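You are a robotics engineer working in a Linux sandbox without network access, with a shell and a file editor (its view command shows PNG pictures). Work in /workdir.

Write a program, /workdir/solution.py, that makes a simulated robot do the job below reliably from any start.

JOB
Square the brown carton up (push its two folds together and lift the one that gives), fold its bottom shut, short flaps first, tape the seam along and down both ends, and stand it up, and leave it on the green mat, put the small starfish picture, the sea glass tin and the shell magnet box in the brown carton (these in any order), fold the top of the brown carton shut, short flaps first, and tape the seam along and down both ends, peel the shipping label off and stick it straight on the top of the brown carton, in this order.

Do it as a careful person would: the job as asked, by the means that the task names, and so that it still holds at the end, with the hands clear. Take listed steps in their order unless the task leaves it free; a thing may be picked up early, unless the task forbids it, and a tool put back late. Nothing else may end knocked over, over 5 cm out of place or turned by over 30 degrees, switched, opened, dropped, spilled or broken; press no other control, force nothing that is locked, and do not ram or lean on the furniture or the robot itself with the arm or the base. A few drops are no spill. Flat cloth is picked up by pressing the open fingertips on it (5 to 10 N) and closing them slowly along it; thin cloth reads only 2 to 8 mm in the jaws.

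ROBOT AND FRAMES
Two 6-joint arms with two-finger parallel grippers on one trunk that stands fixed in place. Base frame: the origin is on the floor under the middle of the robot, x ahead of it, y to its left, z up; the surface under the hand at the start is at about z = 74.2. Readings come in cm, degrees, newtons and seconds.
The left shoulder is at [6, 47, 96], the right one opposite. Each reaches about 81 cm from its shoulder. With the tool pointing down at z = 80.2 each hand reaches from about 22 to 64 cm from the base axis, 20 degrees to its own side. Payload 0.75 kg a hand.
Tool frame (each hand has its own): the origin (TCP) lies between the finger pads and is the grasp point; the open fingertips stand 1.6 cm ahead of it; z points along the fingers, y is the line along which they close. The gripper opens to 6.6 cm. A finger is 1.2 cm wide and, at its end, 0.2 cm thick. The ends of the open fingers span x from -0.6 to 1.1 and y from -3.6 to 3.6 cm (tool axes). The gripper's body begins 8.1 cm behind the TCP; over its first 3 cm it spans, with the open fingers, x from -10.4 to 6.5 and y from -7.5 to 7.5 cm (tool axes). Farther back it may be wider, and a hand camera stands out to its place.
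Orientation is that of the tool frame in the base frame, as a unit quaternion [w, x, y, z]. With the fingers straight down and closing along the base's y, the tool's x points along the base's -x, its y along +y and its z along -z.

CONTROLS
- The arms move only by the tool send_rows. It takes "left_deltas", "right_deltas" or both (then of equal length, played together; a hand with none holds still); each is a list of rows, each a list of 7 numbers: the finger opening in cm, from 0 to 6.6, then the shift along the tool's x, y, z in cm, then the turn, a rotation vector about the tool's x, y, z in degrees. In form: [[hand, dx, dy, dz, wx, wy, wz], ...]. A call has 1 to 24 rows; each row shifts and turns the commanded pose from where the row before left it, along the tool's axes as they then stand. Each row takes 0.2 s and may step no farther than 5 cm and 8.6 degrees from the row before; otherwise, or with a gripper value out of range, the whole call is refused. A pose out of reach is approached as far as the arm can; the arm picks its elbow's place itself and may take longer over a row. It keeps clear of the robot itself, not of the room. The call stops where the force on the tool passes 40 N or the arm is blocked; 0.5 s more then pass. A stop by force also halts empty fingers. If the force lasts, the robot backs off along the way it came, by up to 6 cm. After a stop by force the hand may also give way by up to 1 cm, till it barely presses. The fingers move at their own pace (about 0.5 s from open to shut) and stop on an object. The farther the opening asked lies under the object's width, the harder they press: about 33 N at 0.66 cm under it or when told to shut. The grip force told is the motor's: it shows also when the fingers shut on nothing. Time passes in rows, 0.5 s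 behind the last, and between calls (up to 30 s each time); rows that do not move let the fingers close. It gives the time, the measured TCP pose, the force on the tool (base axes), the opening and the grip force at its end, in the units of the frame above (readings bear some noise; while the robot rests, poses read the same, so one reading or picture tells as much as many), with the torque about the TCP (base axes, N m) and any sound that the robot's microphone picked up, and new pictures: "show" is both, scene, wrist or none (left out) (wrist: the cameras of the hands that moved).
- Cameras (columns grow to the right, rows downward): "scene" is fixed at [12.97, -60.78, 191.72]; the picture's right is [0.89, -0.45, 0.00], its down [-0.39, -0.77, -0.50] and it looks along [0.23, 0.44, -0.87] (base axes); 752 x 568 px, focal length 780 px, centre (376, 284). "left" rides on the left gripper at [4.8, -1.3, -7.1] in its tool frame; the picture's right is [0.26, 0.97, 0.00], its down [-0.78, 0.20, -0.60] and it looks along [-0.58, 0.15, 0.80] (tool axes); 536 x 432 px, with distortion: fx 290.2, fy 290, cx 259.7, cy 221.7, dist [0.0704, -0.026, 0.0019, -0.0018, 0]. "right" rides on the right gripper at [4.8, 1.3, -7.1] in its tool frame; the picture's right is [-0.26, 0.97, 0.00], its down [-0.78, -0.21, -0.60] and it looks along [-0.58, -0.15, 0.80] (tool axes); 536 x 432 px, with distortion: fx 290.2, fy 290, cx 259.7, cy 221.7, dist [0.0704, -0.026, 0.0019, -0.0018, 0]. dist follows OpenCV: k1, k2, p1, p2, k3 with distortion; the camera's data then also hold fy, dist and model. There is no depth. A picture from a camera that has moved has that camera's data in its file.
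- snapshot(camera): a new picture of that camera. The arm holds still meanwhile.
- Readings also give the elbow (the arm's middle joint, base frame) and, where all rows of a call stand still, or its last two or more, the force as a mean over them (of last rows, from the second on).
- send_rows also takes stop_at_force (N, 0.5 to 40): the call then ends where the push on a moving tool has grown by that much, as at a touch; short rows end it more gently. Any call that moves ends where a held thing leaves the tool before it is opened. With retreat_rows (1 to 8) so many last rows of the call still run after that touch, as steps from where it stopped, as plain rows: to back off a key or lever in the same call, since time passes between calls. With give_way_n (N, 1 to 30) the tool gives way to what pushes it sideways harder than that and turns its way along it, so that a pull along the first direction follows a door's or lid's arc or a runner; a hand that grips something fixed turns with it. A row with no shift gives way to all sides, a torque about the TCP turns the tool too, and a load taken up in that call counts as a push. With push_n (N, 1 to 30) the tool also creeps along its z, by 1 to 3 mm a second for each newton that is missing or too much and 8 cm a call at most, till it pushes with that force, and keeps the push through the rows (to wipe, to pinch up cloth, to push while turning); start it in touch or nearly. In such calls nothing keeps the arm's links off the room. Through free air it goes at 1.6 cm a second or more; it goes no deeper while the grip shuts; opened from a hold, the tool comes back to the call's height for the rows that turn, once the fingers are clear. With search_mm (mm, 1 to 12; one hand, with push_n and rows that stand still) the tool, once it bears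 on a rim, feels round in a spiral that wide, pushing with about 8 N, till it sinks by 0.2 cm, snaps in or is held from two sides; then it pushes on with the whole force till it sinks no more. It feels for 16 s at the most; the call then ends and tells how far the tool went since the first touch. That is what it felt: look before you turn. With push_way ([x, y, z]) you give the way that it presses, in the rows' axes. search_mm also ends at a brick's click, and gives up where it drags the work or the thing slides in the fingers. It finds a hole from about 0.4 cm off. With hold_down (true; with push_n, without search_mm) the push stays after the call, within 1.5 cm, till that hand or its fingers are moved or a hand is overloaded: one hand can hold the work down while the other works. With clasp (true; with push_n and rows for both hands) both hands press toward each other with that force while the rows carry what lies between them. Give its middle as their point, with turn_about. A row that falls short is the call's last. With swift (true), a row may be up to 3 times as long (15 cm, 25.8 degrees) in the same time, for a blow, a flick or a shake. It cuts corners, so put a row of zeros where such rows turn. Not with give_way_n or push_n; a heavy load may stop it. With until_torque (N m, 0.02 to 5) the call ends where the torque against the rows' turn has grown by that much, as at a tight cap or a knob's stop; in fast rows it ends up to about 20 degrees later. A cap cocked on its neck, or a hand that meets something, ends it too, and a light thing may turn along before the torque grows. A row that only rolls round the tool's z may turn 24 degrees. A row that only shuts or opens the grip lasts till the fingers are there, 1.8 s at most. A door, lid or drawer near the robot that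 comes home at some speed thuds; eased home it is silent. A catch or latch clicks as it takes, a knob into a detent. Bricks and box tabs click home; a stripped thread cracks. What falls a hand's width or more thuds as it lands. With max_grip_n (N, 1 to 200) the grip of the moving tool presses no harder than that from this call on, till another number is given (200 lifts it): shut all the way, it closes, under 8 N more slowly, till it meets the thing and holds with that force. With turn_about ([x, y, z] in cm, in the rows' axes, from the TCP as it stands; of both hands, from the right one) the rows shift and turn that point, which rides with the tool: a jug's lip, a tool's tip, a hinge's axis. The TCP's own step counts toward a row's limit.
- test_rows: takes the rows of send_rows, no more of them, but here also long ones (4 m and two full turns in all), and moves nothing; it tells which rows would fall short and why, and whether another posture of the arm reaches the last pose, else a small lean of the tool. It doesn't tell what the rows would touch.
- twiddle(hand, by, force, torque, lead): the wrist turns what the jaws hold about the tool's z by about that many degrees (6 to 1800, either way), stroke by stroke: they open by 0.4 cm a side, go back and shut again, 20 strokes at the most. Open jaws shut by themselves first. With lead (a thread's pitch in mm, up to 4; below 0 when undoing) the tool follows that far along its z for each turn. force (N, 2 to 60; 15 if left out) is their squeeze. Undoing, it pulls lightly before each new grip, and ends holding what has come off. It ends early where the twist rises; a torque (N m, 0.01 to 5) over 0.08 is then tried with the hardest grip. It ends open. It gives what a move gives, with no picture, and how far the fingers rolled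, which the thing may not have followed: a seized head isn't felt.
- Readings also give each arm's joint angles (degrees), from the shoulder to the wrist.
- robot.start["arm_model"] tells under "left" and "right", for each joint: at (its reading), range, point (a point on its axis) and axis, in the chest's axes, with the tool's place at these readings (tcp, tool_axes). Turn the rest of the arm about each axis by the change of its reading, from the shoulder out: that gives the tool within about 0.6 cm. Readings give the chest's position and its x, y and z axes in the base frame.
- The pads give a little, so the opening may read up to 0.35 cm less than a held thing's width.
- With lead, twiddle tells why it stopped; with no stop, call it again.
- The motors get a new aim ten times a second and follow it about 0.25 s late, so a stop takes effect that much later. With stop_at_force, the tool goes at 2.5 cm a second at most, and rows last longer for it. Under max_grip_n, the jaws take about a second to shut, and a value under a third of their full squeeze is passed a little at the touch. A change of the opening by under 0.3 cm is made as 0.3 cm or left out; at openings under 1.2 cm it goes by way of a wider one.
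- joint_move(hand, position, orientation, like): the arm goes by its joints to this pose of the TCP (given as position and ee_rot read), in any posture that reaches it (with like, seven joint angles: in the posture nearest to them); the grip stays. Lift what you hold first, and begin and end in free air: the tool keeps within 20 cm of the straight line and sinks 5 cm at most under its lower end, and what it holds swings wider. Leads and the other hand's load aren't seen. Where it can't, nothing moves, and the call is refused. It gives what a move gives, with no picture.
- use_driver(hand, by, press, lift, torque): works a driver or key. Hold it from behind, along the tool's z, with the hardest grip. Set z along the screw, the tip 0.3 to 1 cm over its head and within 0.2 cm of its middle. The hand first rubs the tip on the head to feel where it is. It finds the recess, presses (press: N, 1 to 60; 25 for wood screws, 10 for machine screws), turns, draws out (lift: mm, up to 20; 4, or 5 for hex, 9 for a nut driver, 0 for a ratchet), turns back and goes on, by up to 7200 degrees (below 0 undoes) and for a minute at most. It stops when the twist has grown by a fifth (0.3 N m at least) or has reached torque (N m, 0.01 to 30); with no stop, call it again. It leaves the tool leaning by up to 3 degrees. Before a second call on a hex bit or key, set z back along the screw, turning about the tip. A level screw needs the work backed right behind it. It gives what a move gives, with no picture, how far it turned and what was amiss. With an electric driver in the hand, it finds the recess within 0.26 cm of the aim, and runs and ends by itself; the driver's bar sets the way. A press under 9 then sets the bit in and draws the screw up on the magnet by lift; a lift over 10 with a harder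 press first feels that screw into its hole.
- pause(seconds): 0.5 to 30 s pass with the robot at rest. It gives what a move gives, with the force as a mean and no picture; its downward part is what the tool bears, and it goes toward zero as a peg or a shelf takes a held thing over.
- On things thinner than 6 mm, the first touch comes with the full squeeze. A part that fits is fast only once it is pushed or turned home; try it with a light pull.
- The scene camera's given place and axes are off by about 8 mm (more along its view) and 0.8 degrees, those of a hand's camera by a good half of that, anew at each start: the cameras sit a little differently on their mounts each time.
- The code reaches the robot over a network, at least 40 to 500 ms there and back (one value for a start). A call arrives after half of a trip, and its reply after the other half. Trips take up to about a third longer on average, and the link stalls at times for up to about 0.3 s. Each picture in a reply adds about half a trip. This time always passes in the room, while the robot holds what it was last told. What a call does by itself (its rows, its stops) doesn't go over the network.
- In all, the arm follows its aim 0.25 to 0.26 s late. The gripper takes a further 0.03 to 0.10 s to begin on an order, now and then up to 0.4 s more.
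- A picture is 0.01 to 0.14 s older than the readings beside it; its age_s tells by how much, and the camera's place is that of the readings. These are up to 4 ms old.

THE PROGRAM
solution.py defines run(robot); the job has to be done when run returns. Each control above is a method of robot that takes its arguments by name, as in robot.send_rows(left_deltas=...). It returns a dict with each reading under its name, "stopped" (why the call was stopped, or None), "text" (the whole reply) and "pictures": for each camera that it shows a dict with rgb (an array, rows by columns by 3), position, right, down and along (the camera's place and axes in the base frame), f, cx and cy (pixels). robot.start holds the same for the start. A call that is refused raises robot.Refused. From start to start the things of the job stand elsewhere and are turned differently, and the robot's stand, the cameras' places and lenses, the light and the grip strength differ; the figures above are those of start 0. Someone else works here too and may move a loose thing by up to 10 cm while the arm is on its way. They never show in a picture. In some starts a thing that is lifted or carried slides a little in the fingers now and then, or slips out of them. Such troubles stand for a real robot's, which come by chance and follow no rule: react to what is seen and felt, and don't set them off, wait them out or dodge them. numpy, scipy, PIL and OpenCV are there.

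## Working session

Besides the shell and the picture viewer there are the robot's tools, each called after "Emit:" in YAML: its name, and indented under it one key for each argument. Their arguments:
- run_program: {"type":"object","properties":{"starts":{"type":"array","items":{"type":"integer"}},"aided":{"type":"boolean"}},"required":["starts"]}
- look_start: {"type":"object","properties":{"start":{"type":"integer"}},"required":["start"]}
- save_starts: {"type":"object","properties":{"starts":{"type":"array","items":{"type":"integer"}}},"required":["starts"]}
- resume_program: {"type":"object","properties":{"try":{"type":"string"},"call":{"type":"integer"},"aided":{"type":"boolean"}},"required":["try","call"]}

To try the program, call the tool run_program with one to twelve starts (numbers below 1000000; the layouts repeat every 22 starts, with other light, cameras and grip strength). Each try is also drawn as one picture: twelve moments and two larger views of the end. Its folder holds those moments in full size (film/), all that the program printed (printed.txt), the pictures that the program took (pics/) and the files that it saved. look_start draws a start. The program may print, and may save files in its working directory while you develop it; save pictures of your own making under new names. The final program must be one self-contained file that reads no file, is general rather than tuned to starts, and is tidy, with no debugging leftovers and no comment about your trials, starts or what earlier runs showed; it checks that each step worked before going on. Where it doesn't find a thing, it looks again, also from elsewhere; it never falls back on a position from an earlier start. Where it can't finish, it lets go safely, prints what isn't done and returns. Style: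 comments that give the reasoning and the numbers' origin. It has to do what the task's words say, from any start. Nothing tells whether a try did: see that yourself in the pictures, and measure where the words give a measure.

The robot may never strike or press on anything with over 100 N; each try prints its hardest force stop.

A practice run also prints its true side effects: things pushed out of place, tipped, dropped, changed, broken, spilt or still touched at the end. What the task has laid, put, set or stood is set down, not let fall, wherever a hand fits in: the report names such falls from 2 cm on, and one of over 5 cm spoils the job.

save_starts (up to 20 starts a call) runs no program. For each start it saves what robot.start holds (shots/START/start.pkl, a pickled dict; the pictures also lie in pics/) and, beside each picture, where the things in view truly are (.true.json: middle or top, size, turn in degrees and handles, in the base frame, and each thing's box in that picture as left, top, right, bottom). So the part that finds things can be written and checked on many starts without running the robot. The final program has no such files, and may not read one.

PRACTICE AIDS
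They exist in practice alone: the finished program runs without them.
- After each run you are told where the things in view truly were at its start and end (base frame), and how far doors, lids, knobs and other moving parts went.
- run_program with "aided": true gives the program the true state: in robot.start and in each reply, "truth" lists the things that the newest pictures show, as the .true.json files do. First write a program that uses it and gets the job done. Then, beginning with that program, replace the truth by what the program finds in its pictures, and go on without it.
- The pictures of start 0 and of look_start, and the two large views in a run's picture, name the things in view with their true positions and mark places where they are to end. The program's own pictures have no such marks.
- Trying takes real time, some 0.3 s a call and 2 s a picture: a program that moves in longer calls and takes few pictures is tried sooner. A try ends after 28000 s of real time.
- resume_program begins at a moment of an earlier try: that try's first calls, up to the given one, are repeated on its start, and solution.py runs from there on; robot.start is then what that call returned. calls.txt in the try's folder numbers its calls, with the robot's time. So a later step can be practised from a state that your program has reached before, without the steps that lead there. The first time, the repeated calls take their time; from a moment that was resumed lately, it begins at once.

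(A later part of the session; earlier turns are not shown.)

View /workdir/tmp/sheet0.png

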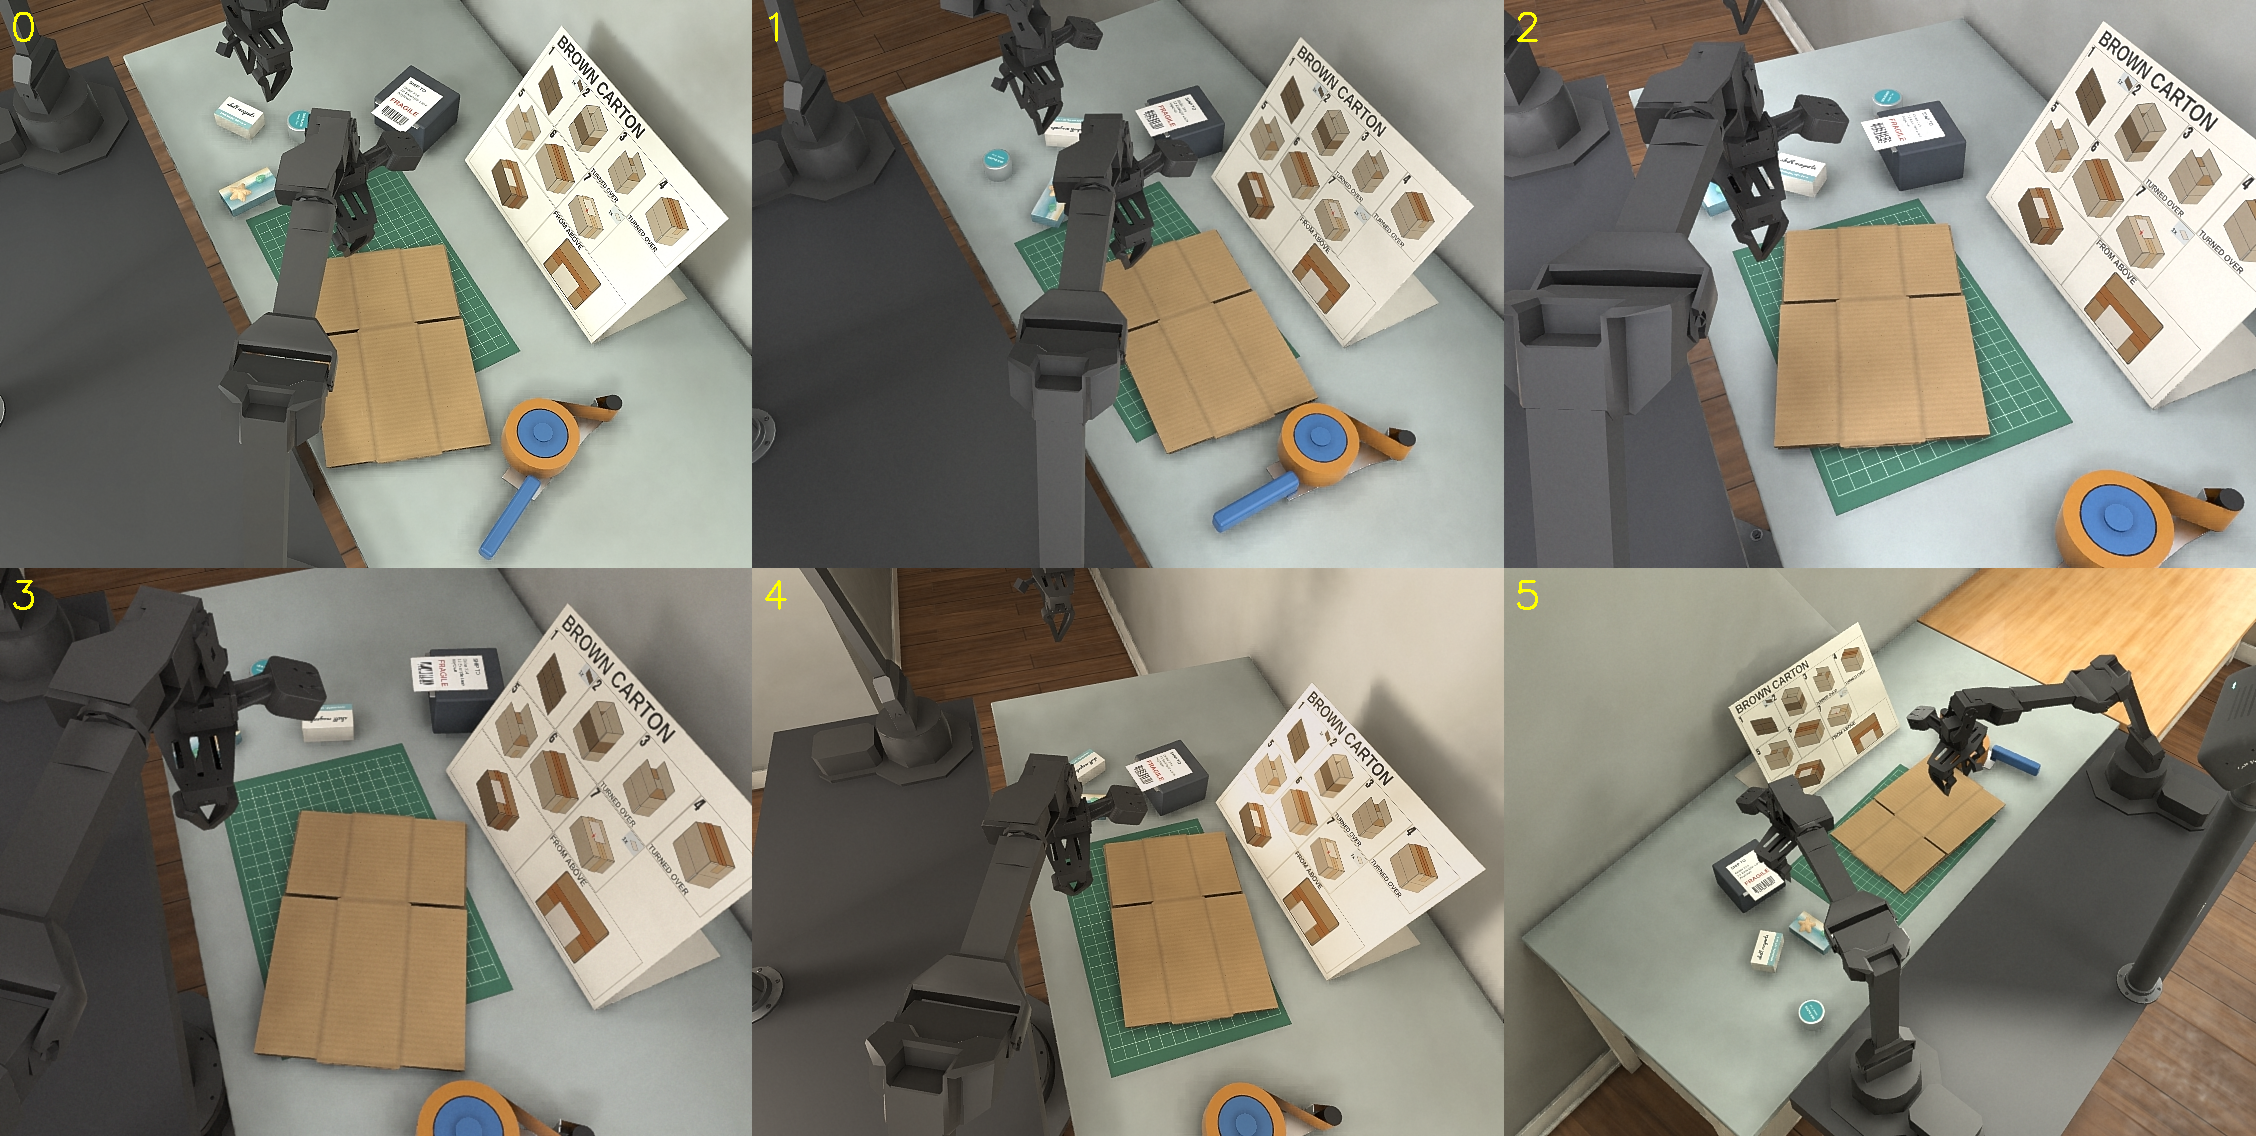

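View /workdir/tmp/sheet6.png

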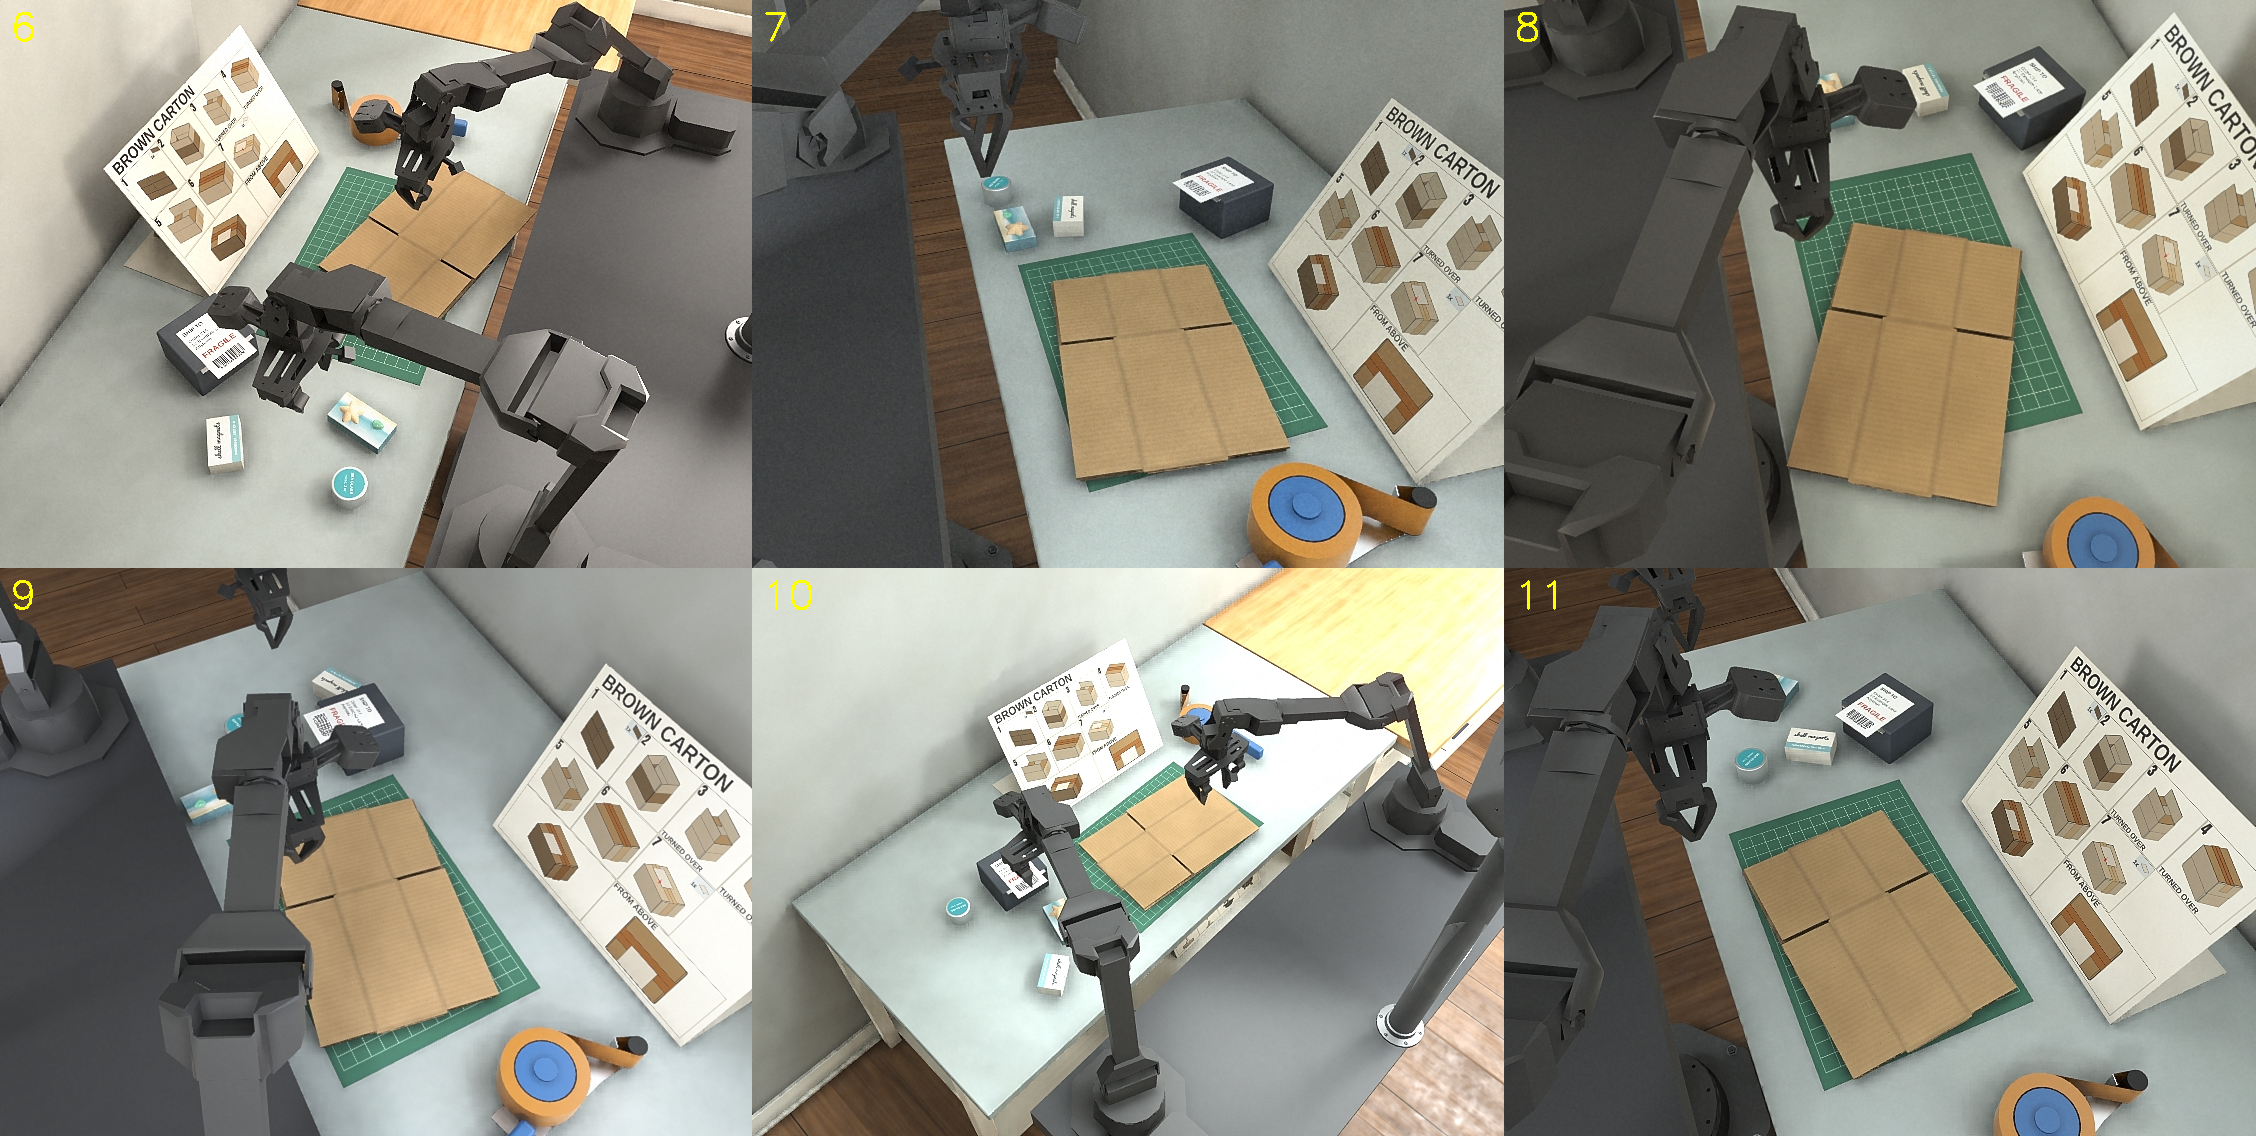

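View /workdir/tmp/sheet12.png

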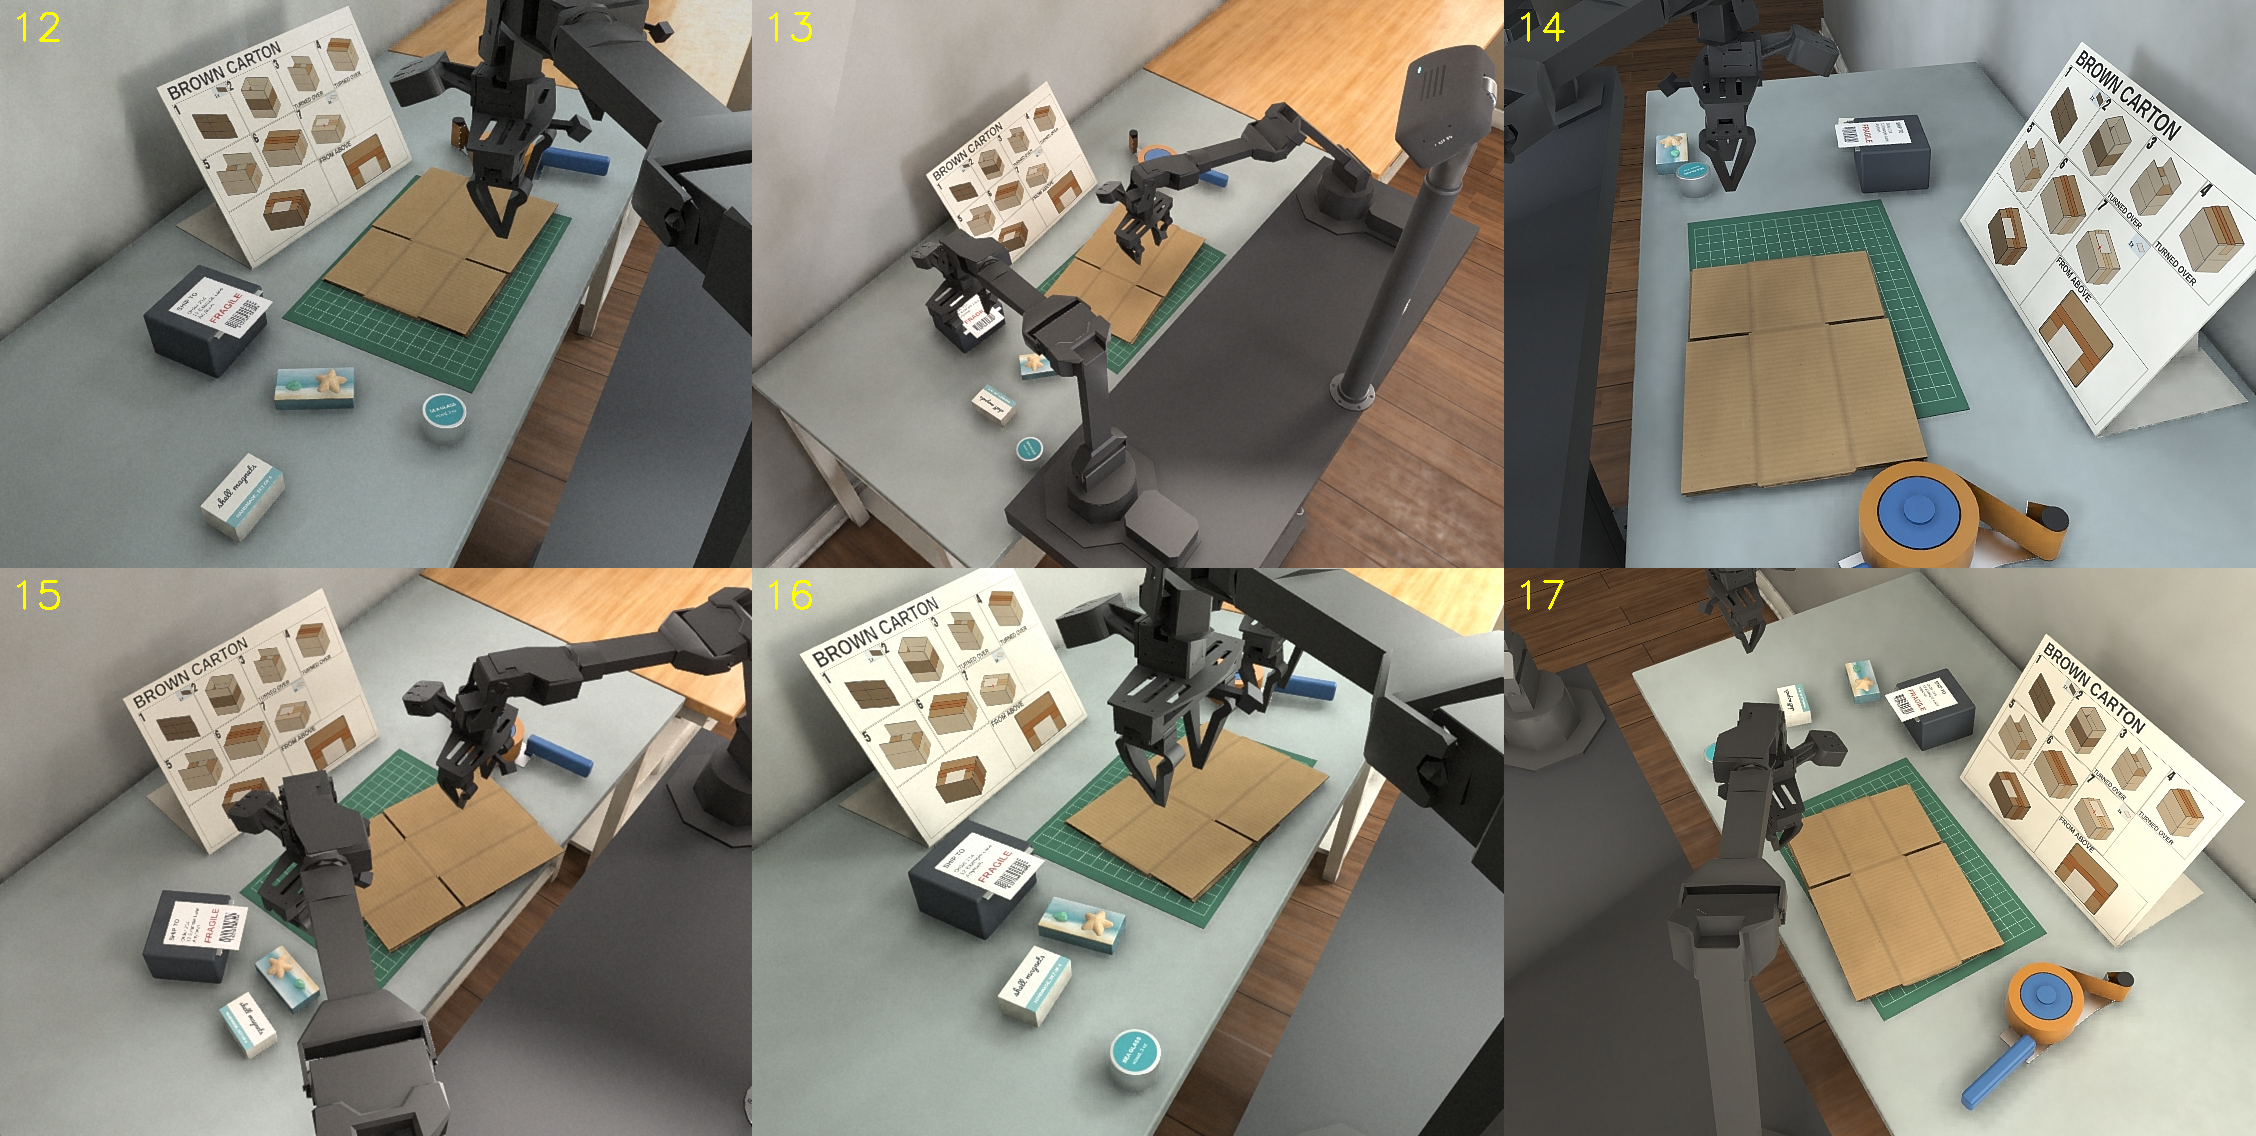

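```bash
cd /workdir; mkdir -p dev; cat > dev/base0.py <<'E'
import numpy as np, cv2, json, pickle, time
from scipy.spatial.transform import Rotation as Rot
np.set_printoptions(precision=2, suppress=True, linewidth=200)
def unit(v):
    v=np.asarray(v,float); return v/np.linalg.norm(v)
def rot(axis,deg): return Rot.from_rotvec(unit(axis)*np.radians(deg)).as_matrix()
def quat2R(q): return Rot.from_quat([q[1],q[2],q[3],q[0]]).as_matrix()
def R2quat(R):
    q=Rot.from_matrix(R).as_quat(); return [q[3],q[0],q[1],q[2]]
def frame(z,x=None,y=None):
    z=unit(z)
    if x is not None:
        x=np.asarray(x,float); x=unit(x-z*(x@z)); return np.column_stack([x,np.cross(z,x),z])
    y=np.asarray(y,float); y=unit(y-z*(y@z)); return np.column_stack([np.cross(y,z),y,z])
DOWN=np.diag([-1.,1,-1])
class Bot:
    def __init__(s,robot):
        s.r=robot; s.last=robot.start
        s.cmd={h:s.pose(h) for h in('left','right')}
        s.g={h:6.6 for h in('left','right')}
        s.n=0
    def pose(s,h):
        return np.array(s.last[h+'_position'],float),quat2R(s.last[h+'_ee_rot'])
    def rows(s,h,path,g):
        p,R=s.cmd[h]; out=[]
        for p2,R2 in path:
            d=R.T@(p2-p); w=np.degrees(Rot.from_matrix(R.T@R2).as_rotvec())
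            out.append([g]+[float(v) for v in d]+[float(v) for v in w]); p,R=p2,R2
        return out
    def move(s,show=None,step=4.0,turn=7.5,nmin=1,**kw):
        tg={h:kw.pop(h) for h in('left','right') if h in kw}
        n=nmin
        for h,t in tg.items():
            p,R=s.cmd[h]
            n=max(n,int(np.ceil(np.linalg.norm(np.array(t[0])-p)/step)),int(np.ceil(np.degrees(Rot.from_matrix(R.T@t[1]).magnitude())/turn)))
        paths={}
        for h,t in tg.items():
            p,R=s.cmd[h]; w=Rot.from_matrix(R.T@t[1]).as_rotvec()
            paths[h]=[(p+(np.array(t[0])-p)*k/n,R@Rot.from_rotvec(w*k/n).as_matrix()) for k in range(1,n+1)]
            if len(t)>2: s.g[h]=t[2]
        for i in range(0,n,24):
            a={h+'_deltas':s.rows(h,paths[h][i:i+24],s.g[h]) for h in tg}
            if show and i+24>=n: a['show']=show
            s.last=s.r.send_rows(**a,**kw)
            for h in tg: s.cmd[h]=paths[h][i:i+24][-1]
            for h in tg:
                p,R=s.pose(h)
                print(h,'cmd',s.cmd[h][0],'err',p-s.cmd[h][0],np.degrees(Rot.from_matrix(R@s.cmd[h][1].T).as_rotvec()),'F',s.last[h+'_wrist_force'],'q',s.last[h+'_joint angles'],s.last['stopped'])
        return s.last
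E
cat > dev/e1.py <<'E'
def run(robot):
    b=Bot(robot)
    def tr(o):
        for t in o.get('truth',[]):
            if 'flap' not in t['name'] and 'wall' not in t['name']: print('   ',t)
    print(type(robot.start.get('truth')), [a for a in dir(robot) if not a.startswith('_')])
    o=b.move(right=([30,-42,100],DOWN),left=([45,30,100],DOWN),show='both'); print(o['text']); tr(o)
    o=b.move(right=([34,-45,92],DOWN),left=([52,26,92],DOWN),show='wrist')
    o=b.move(right=([40,-28,88],frame([0,-1,-1.6],x=[0,1,0])),left=([50,26,86],frame([1,0,-1.0],x=[0,0,-1])),show='wrist')
    o=b.move(right=([40,-28,82],frame([0,-1,-0.8],x=[0,0,-1])),left=([50,26,96],DOWN),show='wrist')
    o=b.move(right=([40,-28,98],DOWN),left=([50,6,92],frame([1,-0.3,-1.5],x=[0,0,-1])),show='both')
    o=b.move(right=([40,-28,98],DOWN),left=([56,0,95],frame([1,-0.3,-1.5],x=[0,0,-1])),show='both')
    o=b.move(right=([50,-60,92],frame([0,1,-1.6],x=[0,-1,-0.1]) if False else rot([0,0,1],60)@frame([1,0,-1.6],x=[0,0,-1])),left=([40,20,95],DOWN),show='both')
    o=b.move(right=([45,-62,84],rot([0,0,1],70)@frame([1,0,-1.3],x=[0,0,-1])),show='both')
    o=b.move(right=([35,-45,100],DOWN),show='both')
E
cat dev/base0.py dev/e1.py > solution.py
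```

```text
(no output)
```

Emit:
run_program:
  starts: [0]
  aided: true

```text
start 0: the program ran to its end; ended at 21 s after 9 calls; force stops 0; side effects: none; picture: runs/003_start0/film.png
truly, at the start (base frame, cm): brown carton middle [41.6, -6.6, 74.4], turned -109.0 degrees; green mat top [42.8, -1.5, 74.2], turned -90.0 degrees; small starfish picture middle [30.9, 25.2, 75.6], turned -174.0 degrees; brown carton inside top [37.6, -5.3, 82.0], turned -109.0 degrees; sea glass tin middle [45.2, 34.5, 75.8], turned -127.0 degrees; shell magnet box middle [35.5, 41.8, 75.6], turned -58.0 degrees; shipping label middle [62.9, 25.7, 81.5], turned -67.0 degrees; brown carton left bottom flap middle [34.9, -0.7, 75.0], turned to 0.0 degrees (shut 90.0, open 0.0); brown carton front bottom flap middle [33.4, -3.9, 74.4], turned to 0.0 degrees (shut 90.0, open 0.0); brown carton left wall middle [42.7, -3.3, 75.0], turned to 2.0 degrees (shut 90.0, open 0.0); brown carton back bottom flap middle [28.6, -18.1, 75.3], turned to 0.0 degrees (shut 90.0, open 0.0); brown carton back wall middle [36.8, -20.8, 75.3], turned to 178.0 degrees (shut 90.0, open 0.0); brown carton left top flap middle [50.5, -5.9, 75.0], turned to 0.0 degrees (shut 90.0, open 0.0); brown carton front top flap middle [49.8, -9.4, 74.4], turned to 0.0 degrees (shut 90.0, open 0.0); brown carton right bottom flap middle [27.8, -21.5, 74.6], turned to -0.0 degrees (shut 90.0, open 0.0); brown carton right wall middle [35.6, -24.2, 74.6], turned to 2.0 degrees (shut 90.0, open 0.0)
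truly, at the end (base frame, cm): brown carton middle [41.6, -6.6, 74.4], turned -109.0 degrees; green mat top [42.8, -1.5, 74.2], turned -90.0 degrees; small starfish picture middle [30.9, 25.2, 75.6], turned -174.0 degrees; brown carton inside top [37.6, -5.3, 82.0], turned -109.0 degrees; sea glass tin middle [45.2, 34.5, 75.8], turned -127.0 degrees; shell magnet box middle [35.5, 41.8, 75.6], turned -58.0 degrees; shipping label middle [62.9, 25.7, 81.5], turned -67.0 degrees; blue tape gun middle [48.7, -40.3, 76.9], turned 26.0 degrees; brown carton left bottom flap middle [34.9, -0.7, 75.0], turned to 0.0 degrees (shut 90.0, open 0.0); brown carton left wall middle [42.7, -3.3, 75.0], turned to 2.0 degrees (shut 90.0, open 0.0); label feeder middle [65.3, 26.7, 77.7], turned -67.0 degrees; brown carton front bottom flap middle [33.4, -3.9, 74.4], turned to 0.0 degrees (shut 90.0, open 0.0); brown carton right top flap middle [43.5, -26.8, 74.6], turned to -0.0 degrees (shut 90.0, open 0.0); brown carton right wall middle [35.6, -24.2, 74.6], turned to 2.0 degrees (shut 90.0, open 0.0); brown carton back top flap middle [45.0, -23.6, 75.3], turned to 0.0 degrees (shut 90.0, open 0.0); brown carton left top flap middle [50.5, -5.9, 75.0], turned to 0.0 degrees (shut 90.0, open 0.0)
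truly, parts that move: brown carton left bottom flap turns from 90 (shut) to 0 (open) degrees: 0 at the start, 0 to 0 on the way, 0 at the end; brown carton front bottom flap turns from 90 (shut) to 0 (open) degrees: 0 at the start, 0 to 0 on the way, 0 at the end; brown carton left wall turns from 90 (shut) to 0 (open) degrees: 2 at the start, 2 to 2 on the way, 2 at the end; brown carton back bottom flap turns from 90 (shut) to 0 (open) degrees: 0 at the start, 0 to 0 on the way, 0 at the end; brown carton back wall turns from 90 (shut) to 0 (open) degrees: 178 at the start, 178 to 178 on the way, 178 at the end; brown carton left top flap turns from 90 (shut) to 0 (open) degrees: 0 at the start, 0 to 0 on the way, 0 at the end; brown carton front top flap turns from 90 (shut) to 0 (open) degrees: 0 at the start, 0 to 0 on the way, 0 at the end; brown carton right bottom flap turns from 90 (shut) to 0 (open) degrees: -0 at the start, -0 to -0 on the way, -0 at the end
 magnet box', 'centre': [35.5, 41.8, 75.6], 'size': [8.0, 5.0, 3.2], 'yaw': -58.0, 'tilt': 0, 'foot_top_z': [74.0, 77.2]}
    {'name': 'shipping label', 'centre': [62.9, 25.7, 81.5], 'size': [7.6, 11.4, 0.0], 'yaw': -67.0, 'tilt': 0, 'foot_top_z': [81.4, 81.6]}
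    {'name': 'blue tape gun', 'centre': [48.7, -40.3, 76.9], 'size': [30.7, 12.5, 5.8], 'yaw': 26.0, 'tilt': 0, 'foot_top_z': [74.0, 79.8], 'handles': [[41.0, -45.9, 76.9]]}
    {'name': 'label feeder', 'centre': [65.3, 26.7, 77.7], 'size': [12.0, 11.8, 7.5], 'yaw': -67.0, 'tilt': 0, 'foot_top_z': [74.0, 81.5]}
left cmd [52. 26. 92.] err [-0.45  0.01  0.45] [ 0.    0.34 -0.11] F [-3.5, 1.9, 0.0] q [24.7, 31.7, 0.0, 69.7, 0.1, 78.9, 24.6] None
right cmd [ 34. -45.  92.] err [-0.07  0.64  0.79] [ 0.92 -0.57  0.11] F [0.9, -0.5, 1.4] q [4.8, -9.0, 0.0, 126.4, 0.9, 62.0, 4.2] None
left cmd [50. 26. 86.] err [ 0.13 -0.06 -0.17] [-0.22  0.59  0.53] F [2.0, -0.9, -0.7] q [35.0, 20.8, 0.0, 115.8, -79.3, 24.3, 105.3] None
right cmd [ 40. -28.  88.] err [-0.33 -0.07  0.16] [ 0.67 -0.07  0.36] F [-1.3, -2.7, 0.7] q [41.1, 26.2, 0.0, 93.9, -23.5, 82.2, 138.7] None
left cmd [50. 26. 96.] err [-0.11 -0.09  0.16] [-0.34 -0.11 -0.11] F [-4.3, 2.7, -1.3] q [25.6, 26.9, 0.0, 70.5, 0.3, 82.4, 25.4] None
right cmd [ 40. -28.  82.] err [-0.16  0.15  0.32] [1.14 0.04 0.07] F [-3.3, -2.9, 1.2] q [45.5, 43.2, 0.0, 85.3, -32.6, 91.7, 146.7] None
left cmd [50.  6. 92.] err [-0.11  0.11  0.1 ] [0.55 0.3  0.1 ] F [-3.5, 4.1, -0.2] q [48.8, 33.7, 0.0, 74.0, -25.5, 45.4, 45.7] None
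right cmd [ 40. -28.  98.] err [-0.12 -0.05 -0.99] [-0.11  1.15  0.  ] F [0.2, 1.1, -1.3] q [29.0, 8.3, 0.0, 96.9, 0.5, 75.9, 28.8] None
left cmd [56.  0. 95.] err [-0.14 -0.03  0.43] [-0.09 -0.33 -0.07] F [-1.6, 3.0, 0.4] q [48.4, 61.8, 0.0, 15.0, -18.4, 73.0, 32.1] None
right cmd [ 40. -28.  98.] err [-0.1  -0.07 -0.88] [-0.11  1.15  0.  ] F [-2.3, -0.3, -1.3] q [28.9, 8.3, 0.0, 96.7, 0.5, 76.1, 28.8] None
left cmd [40. 20. 95.] err [ 0.07 -0.23 -0.89] [ 0.57  0.11 -0.23] F [3.3, -3.0, -0.3] q [38.8, 18.2, 0.0, 88.4, -0.3, 73.9, 38.7] None
right cmd [ 50. -60.  92.] err [-0.33  0.52 -0.48] [ 0.94  0.4  -0.17] F [-3.2, 1.9, 0.3] q [-29.7, 23.0, 0.0, 92.6, 35.3, 69.1, -103.6] None
right cmd [ 45. -62.  84.] err [0.22 0.71 0.15] [ 0.97 -0.57  0.17] F [0.2, -0.5, 0.5] q [-36.7, 30.6, 0.0, 98.8, 39.9, 69.0, -127.9] None
right cmd [ 35. -45. 100.] err [-0.11 -0.12 -0.74] [1.15 1.03 0.11] F [0.4, -0.2, -1.7] q [2.9, -10.8, 0.0, 115.1, 1.2, 76.8, 2.4] None
```

```bash
cd /workdir; ls runs/003_start0 runs/003_start0/pics | head -80; cat runs/003_start0/calls.txt | cut -c1-200; head -30 runs/003_start0/printed.txt | cut -c1-300
cat > dev/mont.py <<'E'
import sys,numpy as np
from PIL import Image,ImageDraw
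# mont.py out cols scale files...
out,cols,sc=sys.argv[1],int(sys.argv[2]),float(sys.argv[3])
ims=[]
for f in sys.argv[4:]:
    crop=None
    if '@' in f: f,c=f.split('@'); crop=tuple(int(v) for v in c.split(','))
    im=Image.open(f).convert('RGB')
    if crop: im=im.crop(crop)
    im=im.resize((int(im.width*sc),int(im.height*sc)),Image.BICUBIC); ImageDraw.Draw(im).text((3,3),f.split('/')[-1],fill=(255,255,0)); ims.append(im)
w=max(i.width for i in ims); h=max(i.height for i in ims)
M=Image.new('RGB',(w*cols,h*((len(ims)+cols-1)//cols)))
for k,i in enumerate(ims): M.paste(i,(k%cols*w,k//cols*h))
M.save(out)
E
python3 dev/mont.py tmp/m.png 3 1 runs/003_start0/pics/00[1-9]_right.png; python3 dev/mont.py tmp/m2.png 3 1 runs/003_start0/pics/00[1-6]_left.png
```

```text
runs/003_start0:
calls.txt
film
film.png
pics
printed.txt
solution.py

runs/003_start0/pics:
000_left.json
000_left.png
000_right.json
000_right.png
000_scene.json
000_scene.png
001_left.json
001_left.png
001_right.json
001_right.png
001_scene.json
001_scene.png
002_left.json
002_left.png
002_right.json
002_right.png
003_left.json
003_left.png
003_right.json
003_right.png
004_left.json
004_left.png
004_right.json
004_right.png
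006_left.json
006_left.png
006_right.json
006_right.png
006_scene.json
006_scene.png
007_left.json
007_left.png
007_right.json
007_right.png
007_scene.json
007_scene.png
008_left.json
008_left.png
008_right.json
008_right.png
008_scene.json
008_scene.png
009_right.json
009_right.png
009_scene.json
009_scene.png
010_right.json
010_right.png
010_scene.json
010_scene.png
1 2.6 s send_rows
2 3.9 s send_rows
3 7.2 s send_rows
4 9.4 s send_rows
5 13.0 s send_rows
6 14.5 s send_rows
7 17.1 s send_rows
8 18.4 s send_rows
9 21.3 s send_rows
<class 'list'> ['Refused', 'start']
left cmd [ 45.  30. 100.] err [-0.34 -0.01  0.12] [-0.11  0.11  0.11] F [-3.1, 1.3, -1.7] q [23.7, 13.0, 0.0, 84.4, 0.1, 82.8, 23.7] None
right cmd [ 30. -42. 100.] err [ 0.22  0.52 -0.15] [0.69 0.46 0.23] F [1.8, 0.9, 1.0] q [12.2, -19.3, 0.0, 121.8, 0.8, 78.0, 11.8] None
time_s: 2.6
left_position: [44.66, 29.99, 100.12]
left_ee_rot: [-0.001, -0.001, 1.0, -0.001]
left_wrist_force: [-3.1, 1.3, -1.7]
left_torque: [0.0, 0.1, 0.0]
left_gripper_width: 6.6
left_gripper_force: 0.0
left_joint angles: [23.7, 13.0, 0.0, 84.4, 0.1, 82.8, 23.7]
left_elbow: [17.5, 42.0, 123.92]
right_position: [30.22, -41.48, 99.85]
right_ee_rot: [-0.004, -0.002, 1.0, 0.006]
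right_wrist_force: [1.8, 0.9, 1.0]
right_torque: [-0.01, 0.08, 0.04]
right_gripper_width: 6.6
right_gripper_force: 0.2
right_joint angles: [12.2, -19.3, 0.0, 121.8, 0.8, 78.0, 11.8]
right_elbow: [1.8, -47.91, 126.32]
left joints allow a turn about the tool's z of: [190.0, -150.0]
right joints allow a turn about the tool's z of: [160.0, -180.0]
chest position: [0.01, 0.0, 96.0]
chest axes: [[1.0, 0.0, 0.0], [0.0, 1.0, 0.0], [0.0, 0.0, 1.0]]
    {'name': 'brown carton', 'centre': [41.6, -6.6, 74.4], 'size': [22.0, 9.6, 0.4], 'yaw': -109.0, 'tilt': 0, 'foot_top_z': [74.2, 74.5]}
    {'name': 'green mat', 'top': [42.8, -1.5, 74.2], 'size': [44.0, 30.0], 'yaw': -90.0}
    {'name': 'small starfish picture', 'centre': [30.9, 25.2, 75.6], 'size': [10.0, 5.2, 3.2], 'yaw': -174.0, 'tilt': 0, 'foot_top_z': [74.0, 77.2]}
    {'name': 'brown carton inside', 'top': [37.6, -5.3, 82.0], 'size': [20.8, 13.8], 'yaw': -109.0}
    {'name': 'sea glass tin', 'centre': [45.2, 34.5, 75.8], 'size': [5.4, 5.4, 3.6], 'yaw': -127.0, 'tilt': 0, 'foot_top_z': [74.0, 77.6]}
    {'name': 'shell magnet box', 'centre': [35.5, 41.8, 75.6], 'size': [8.0, 5.0, 3.2], 'yaw': -58.0, 'tilt': 0, 'foot_top_z': [74.0, 77.2]}
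```

View /workdir/tmp/m.png

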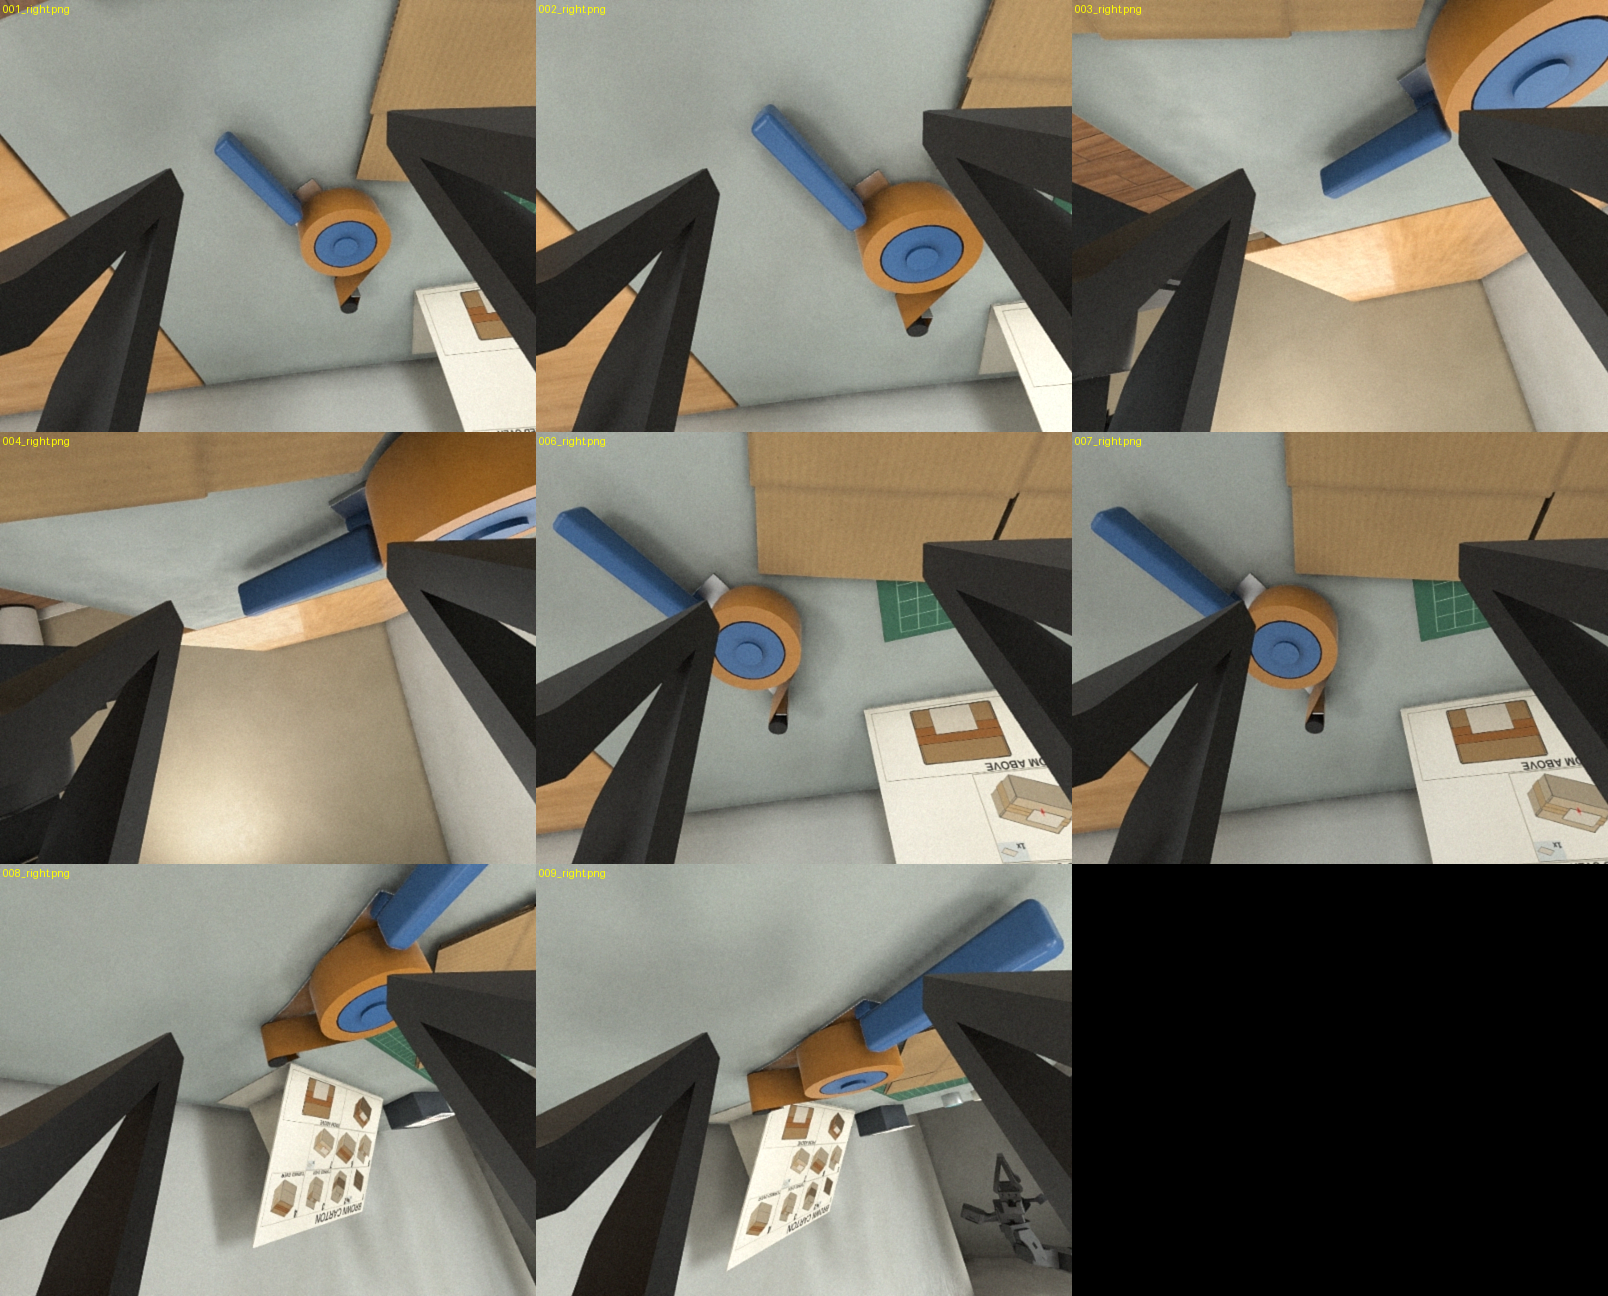

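View /workdir/tmp/m2.png

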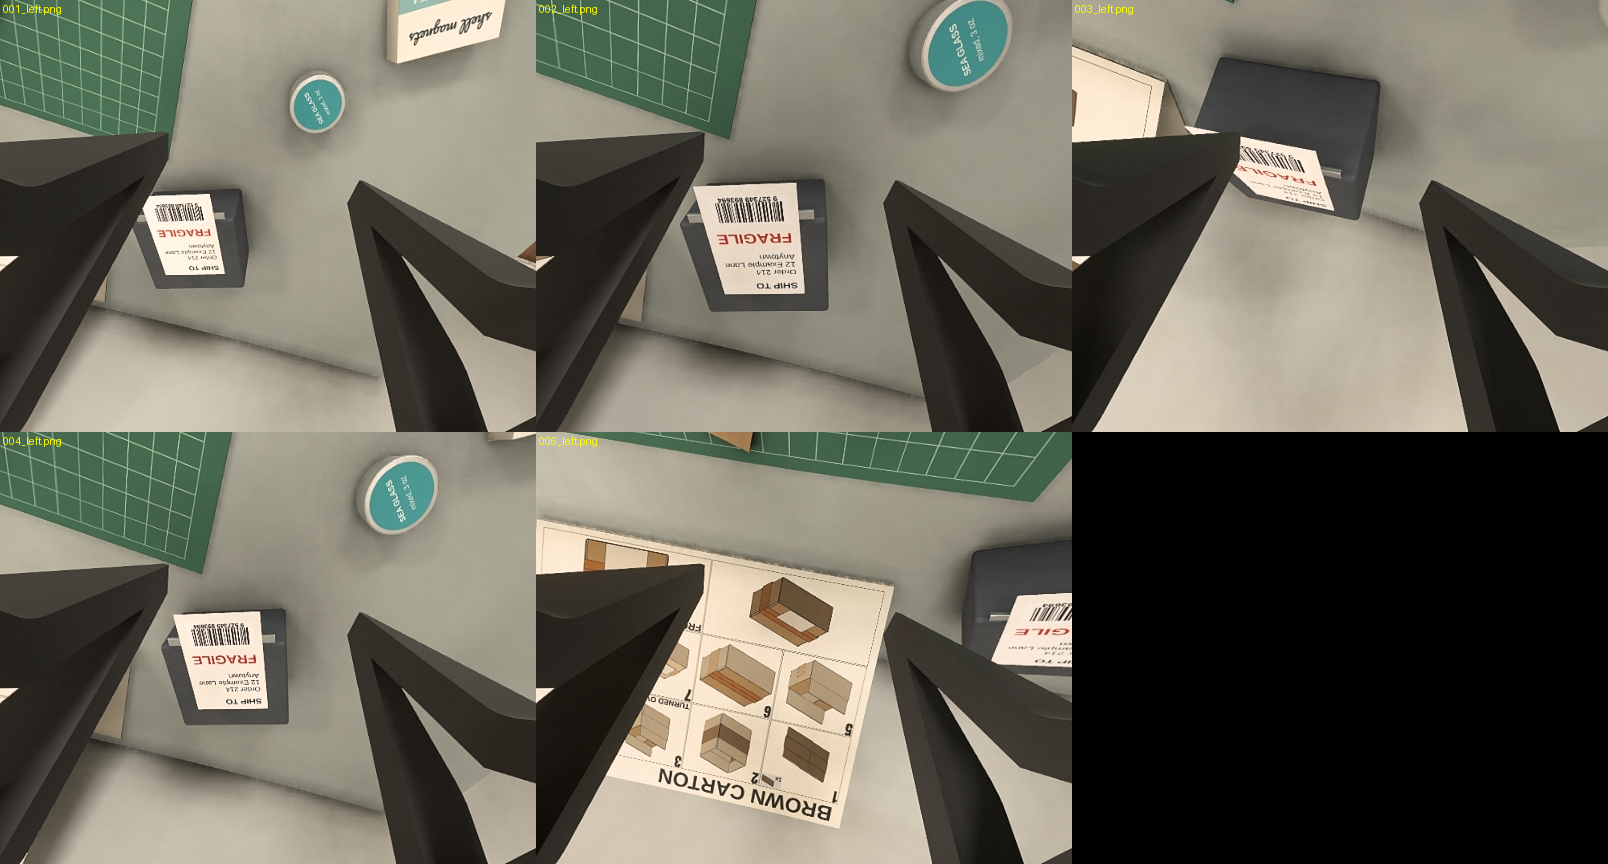

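```bash
cd /workdir; python3 - <<'E'
import cv2,numpy as np
im=cv2.imread('shots/14/pics/000_scene.png')
im=cv2.imread('runs/003_start0/pics/007_left.png')
import pickle
a=pickle.load(open('shots/3/start.pkl','rb'))['pictures']['scene']['rgb'][:,:,::-1]
b=pickle.load(open('shots/16/start.pkl','rb'))['pictures']['scene']['rgb'][:,:,::-1]
a=cv2.resize(a[20:450,440:752],None,fx=2.5,fy=2.5,interpolation=cv2.INTER_CUBIC)
c=cv2.resize(cv2.rotate(im,cv2.ROTATE_180),None,fx=2,fy=2,interpolation=cv2.INTER_CUBIC)
M=np.zeros((1075,780+1072,3),np.uint8); M[:a.shape[0],:780]=a; M[:864,780:]=c
cv2.imwrite('tmp/m.png',M)
E
python3 dev/mont.py tmp/m2.png 2 3 runs/003_start0/pics/008_scene.png@460,360,660,568 shots/1/pics/000_scene.png@450,380,680,568  shots/2/pics/000_scene.png@540,440,752,568 shots/7/pics/000_scene.png@480,440,700,568
```

```text
(no output)
```

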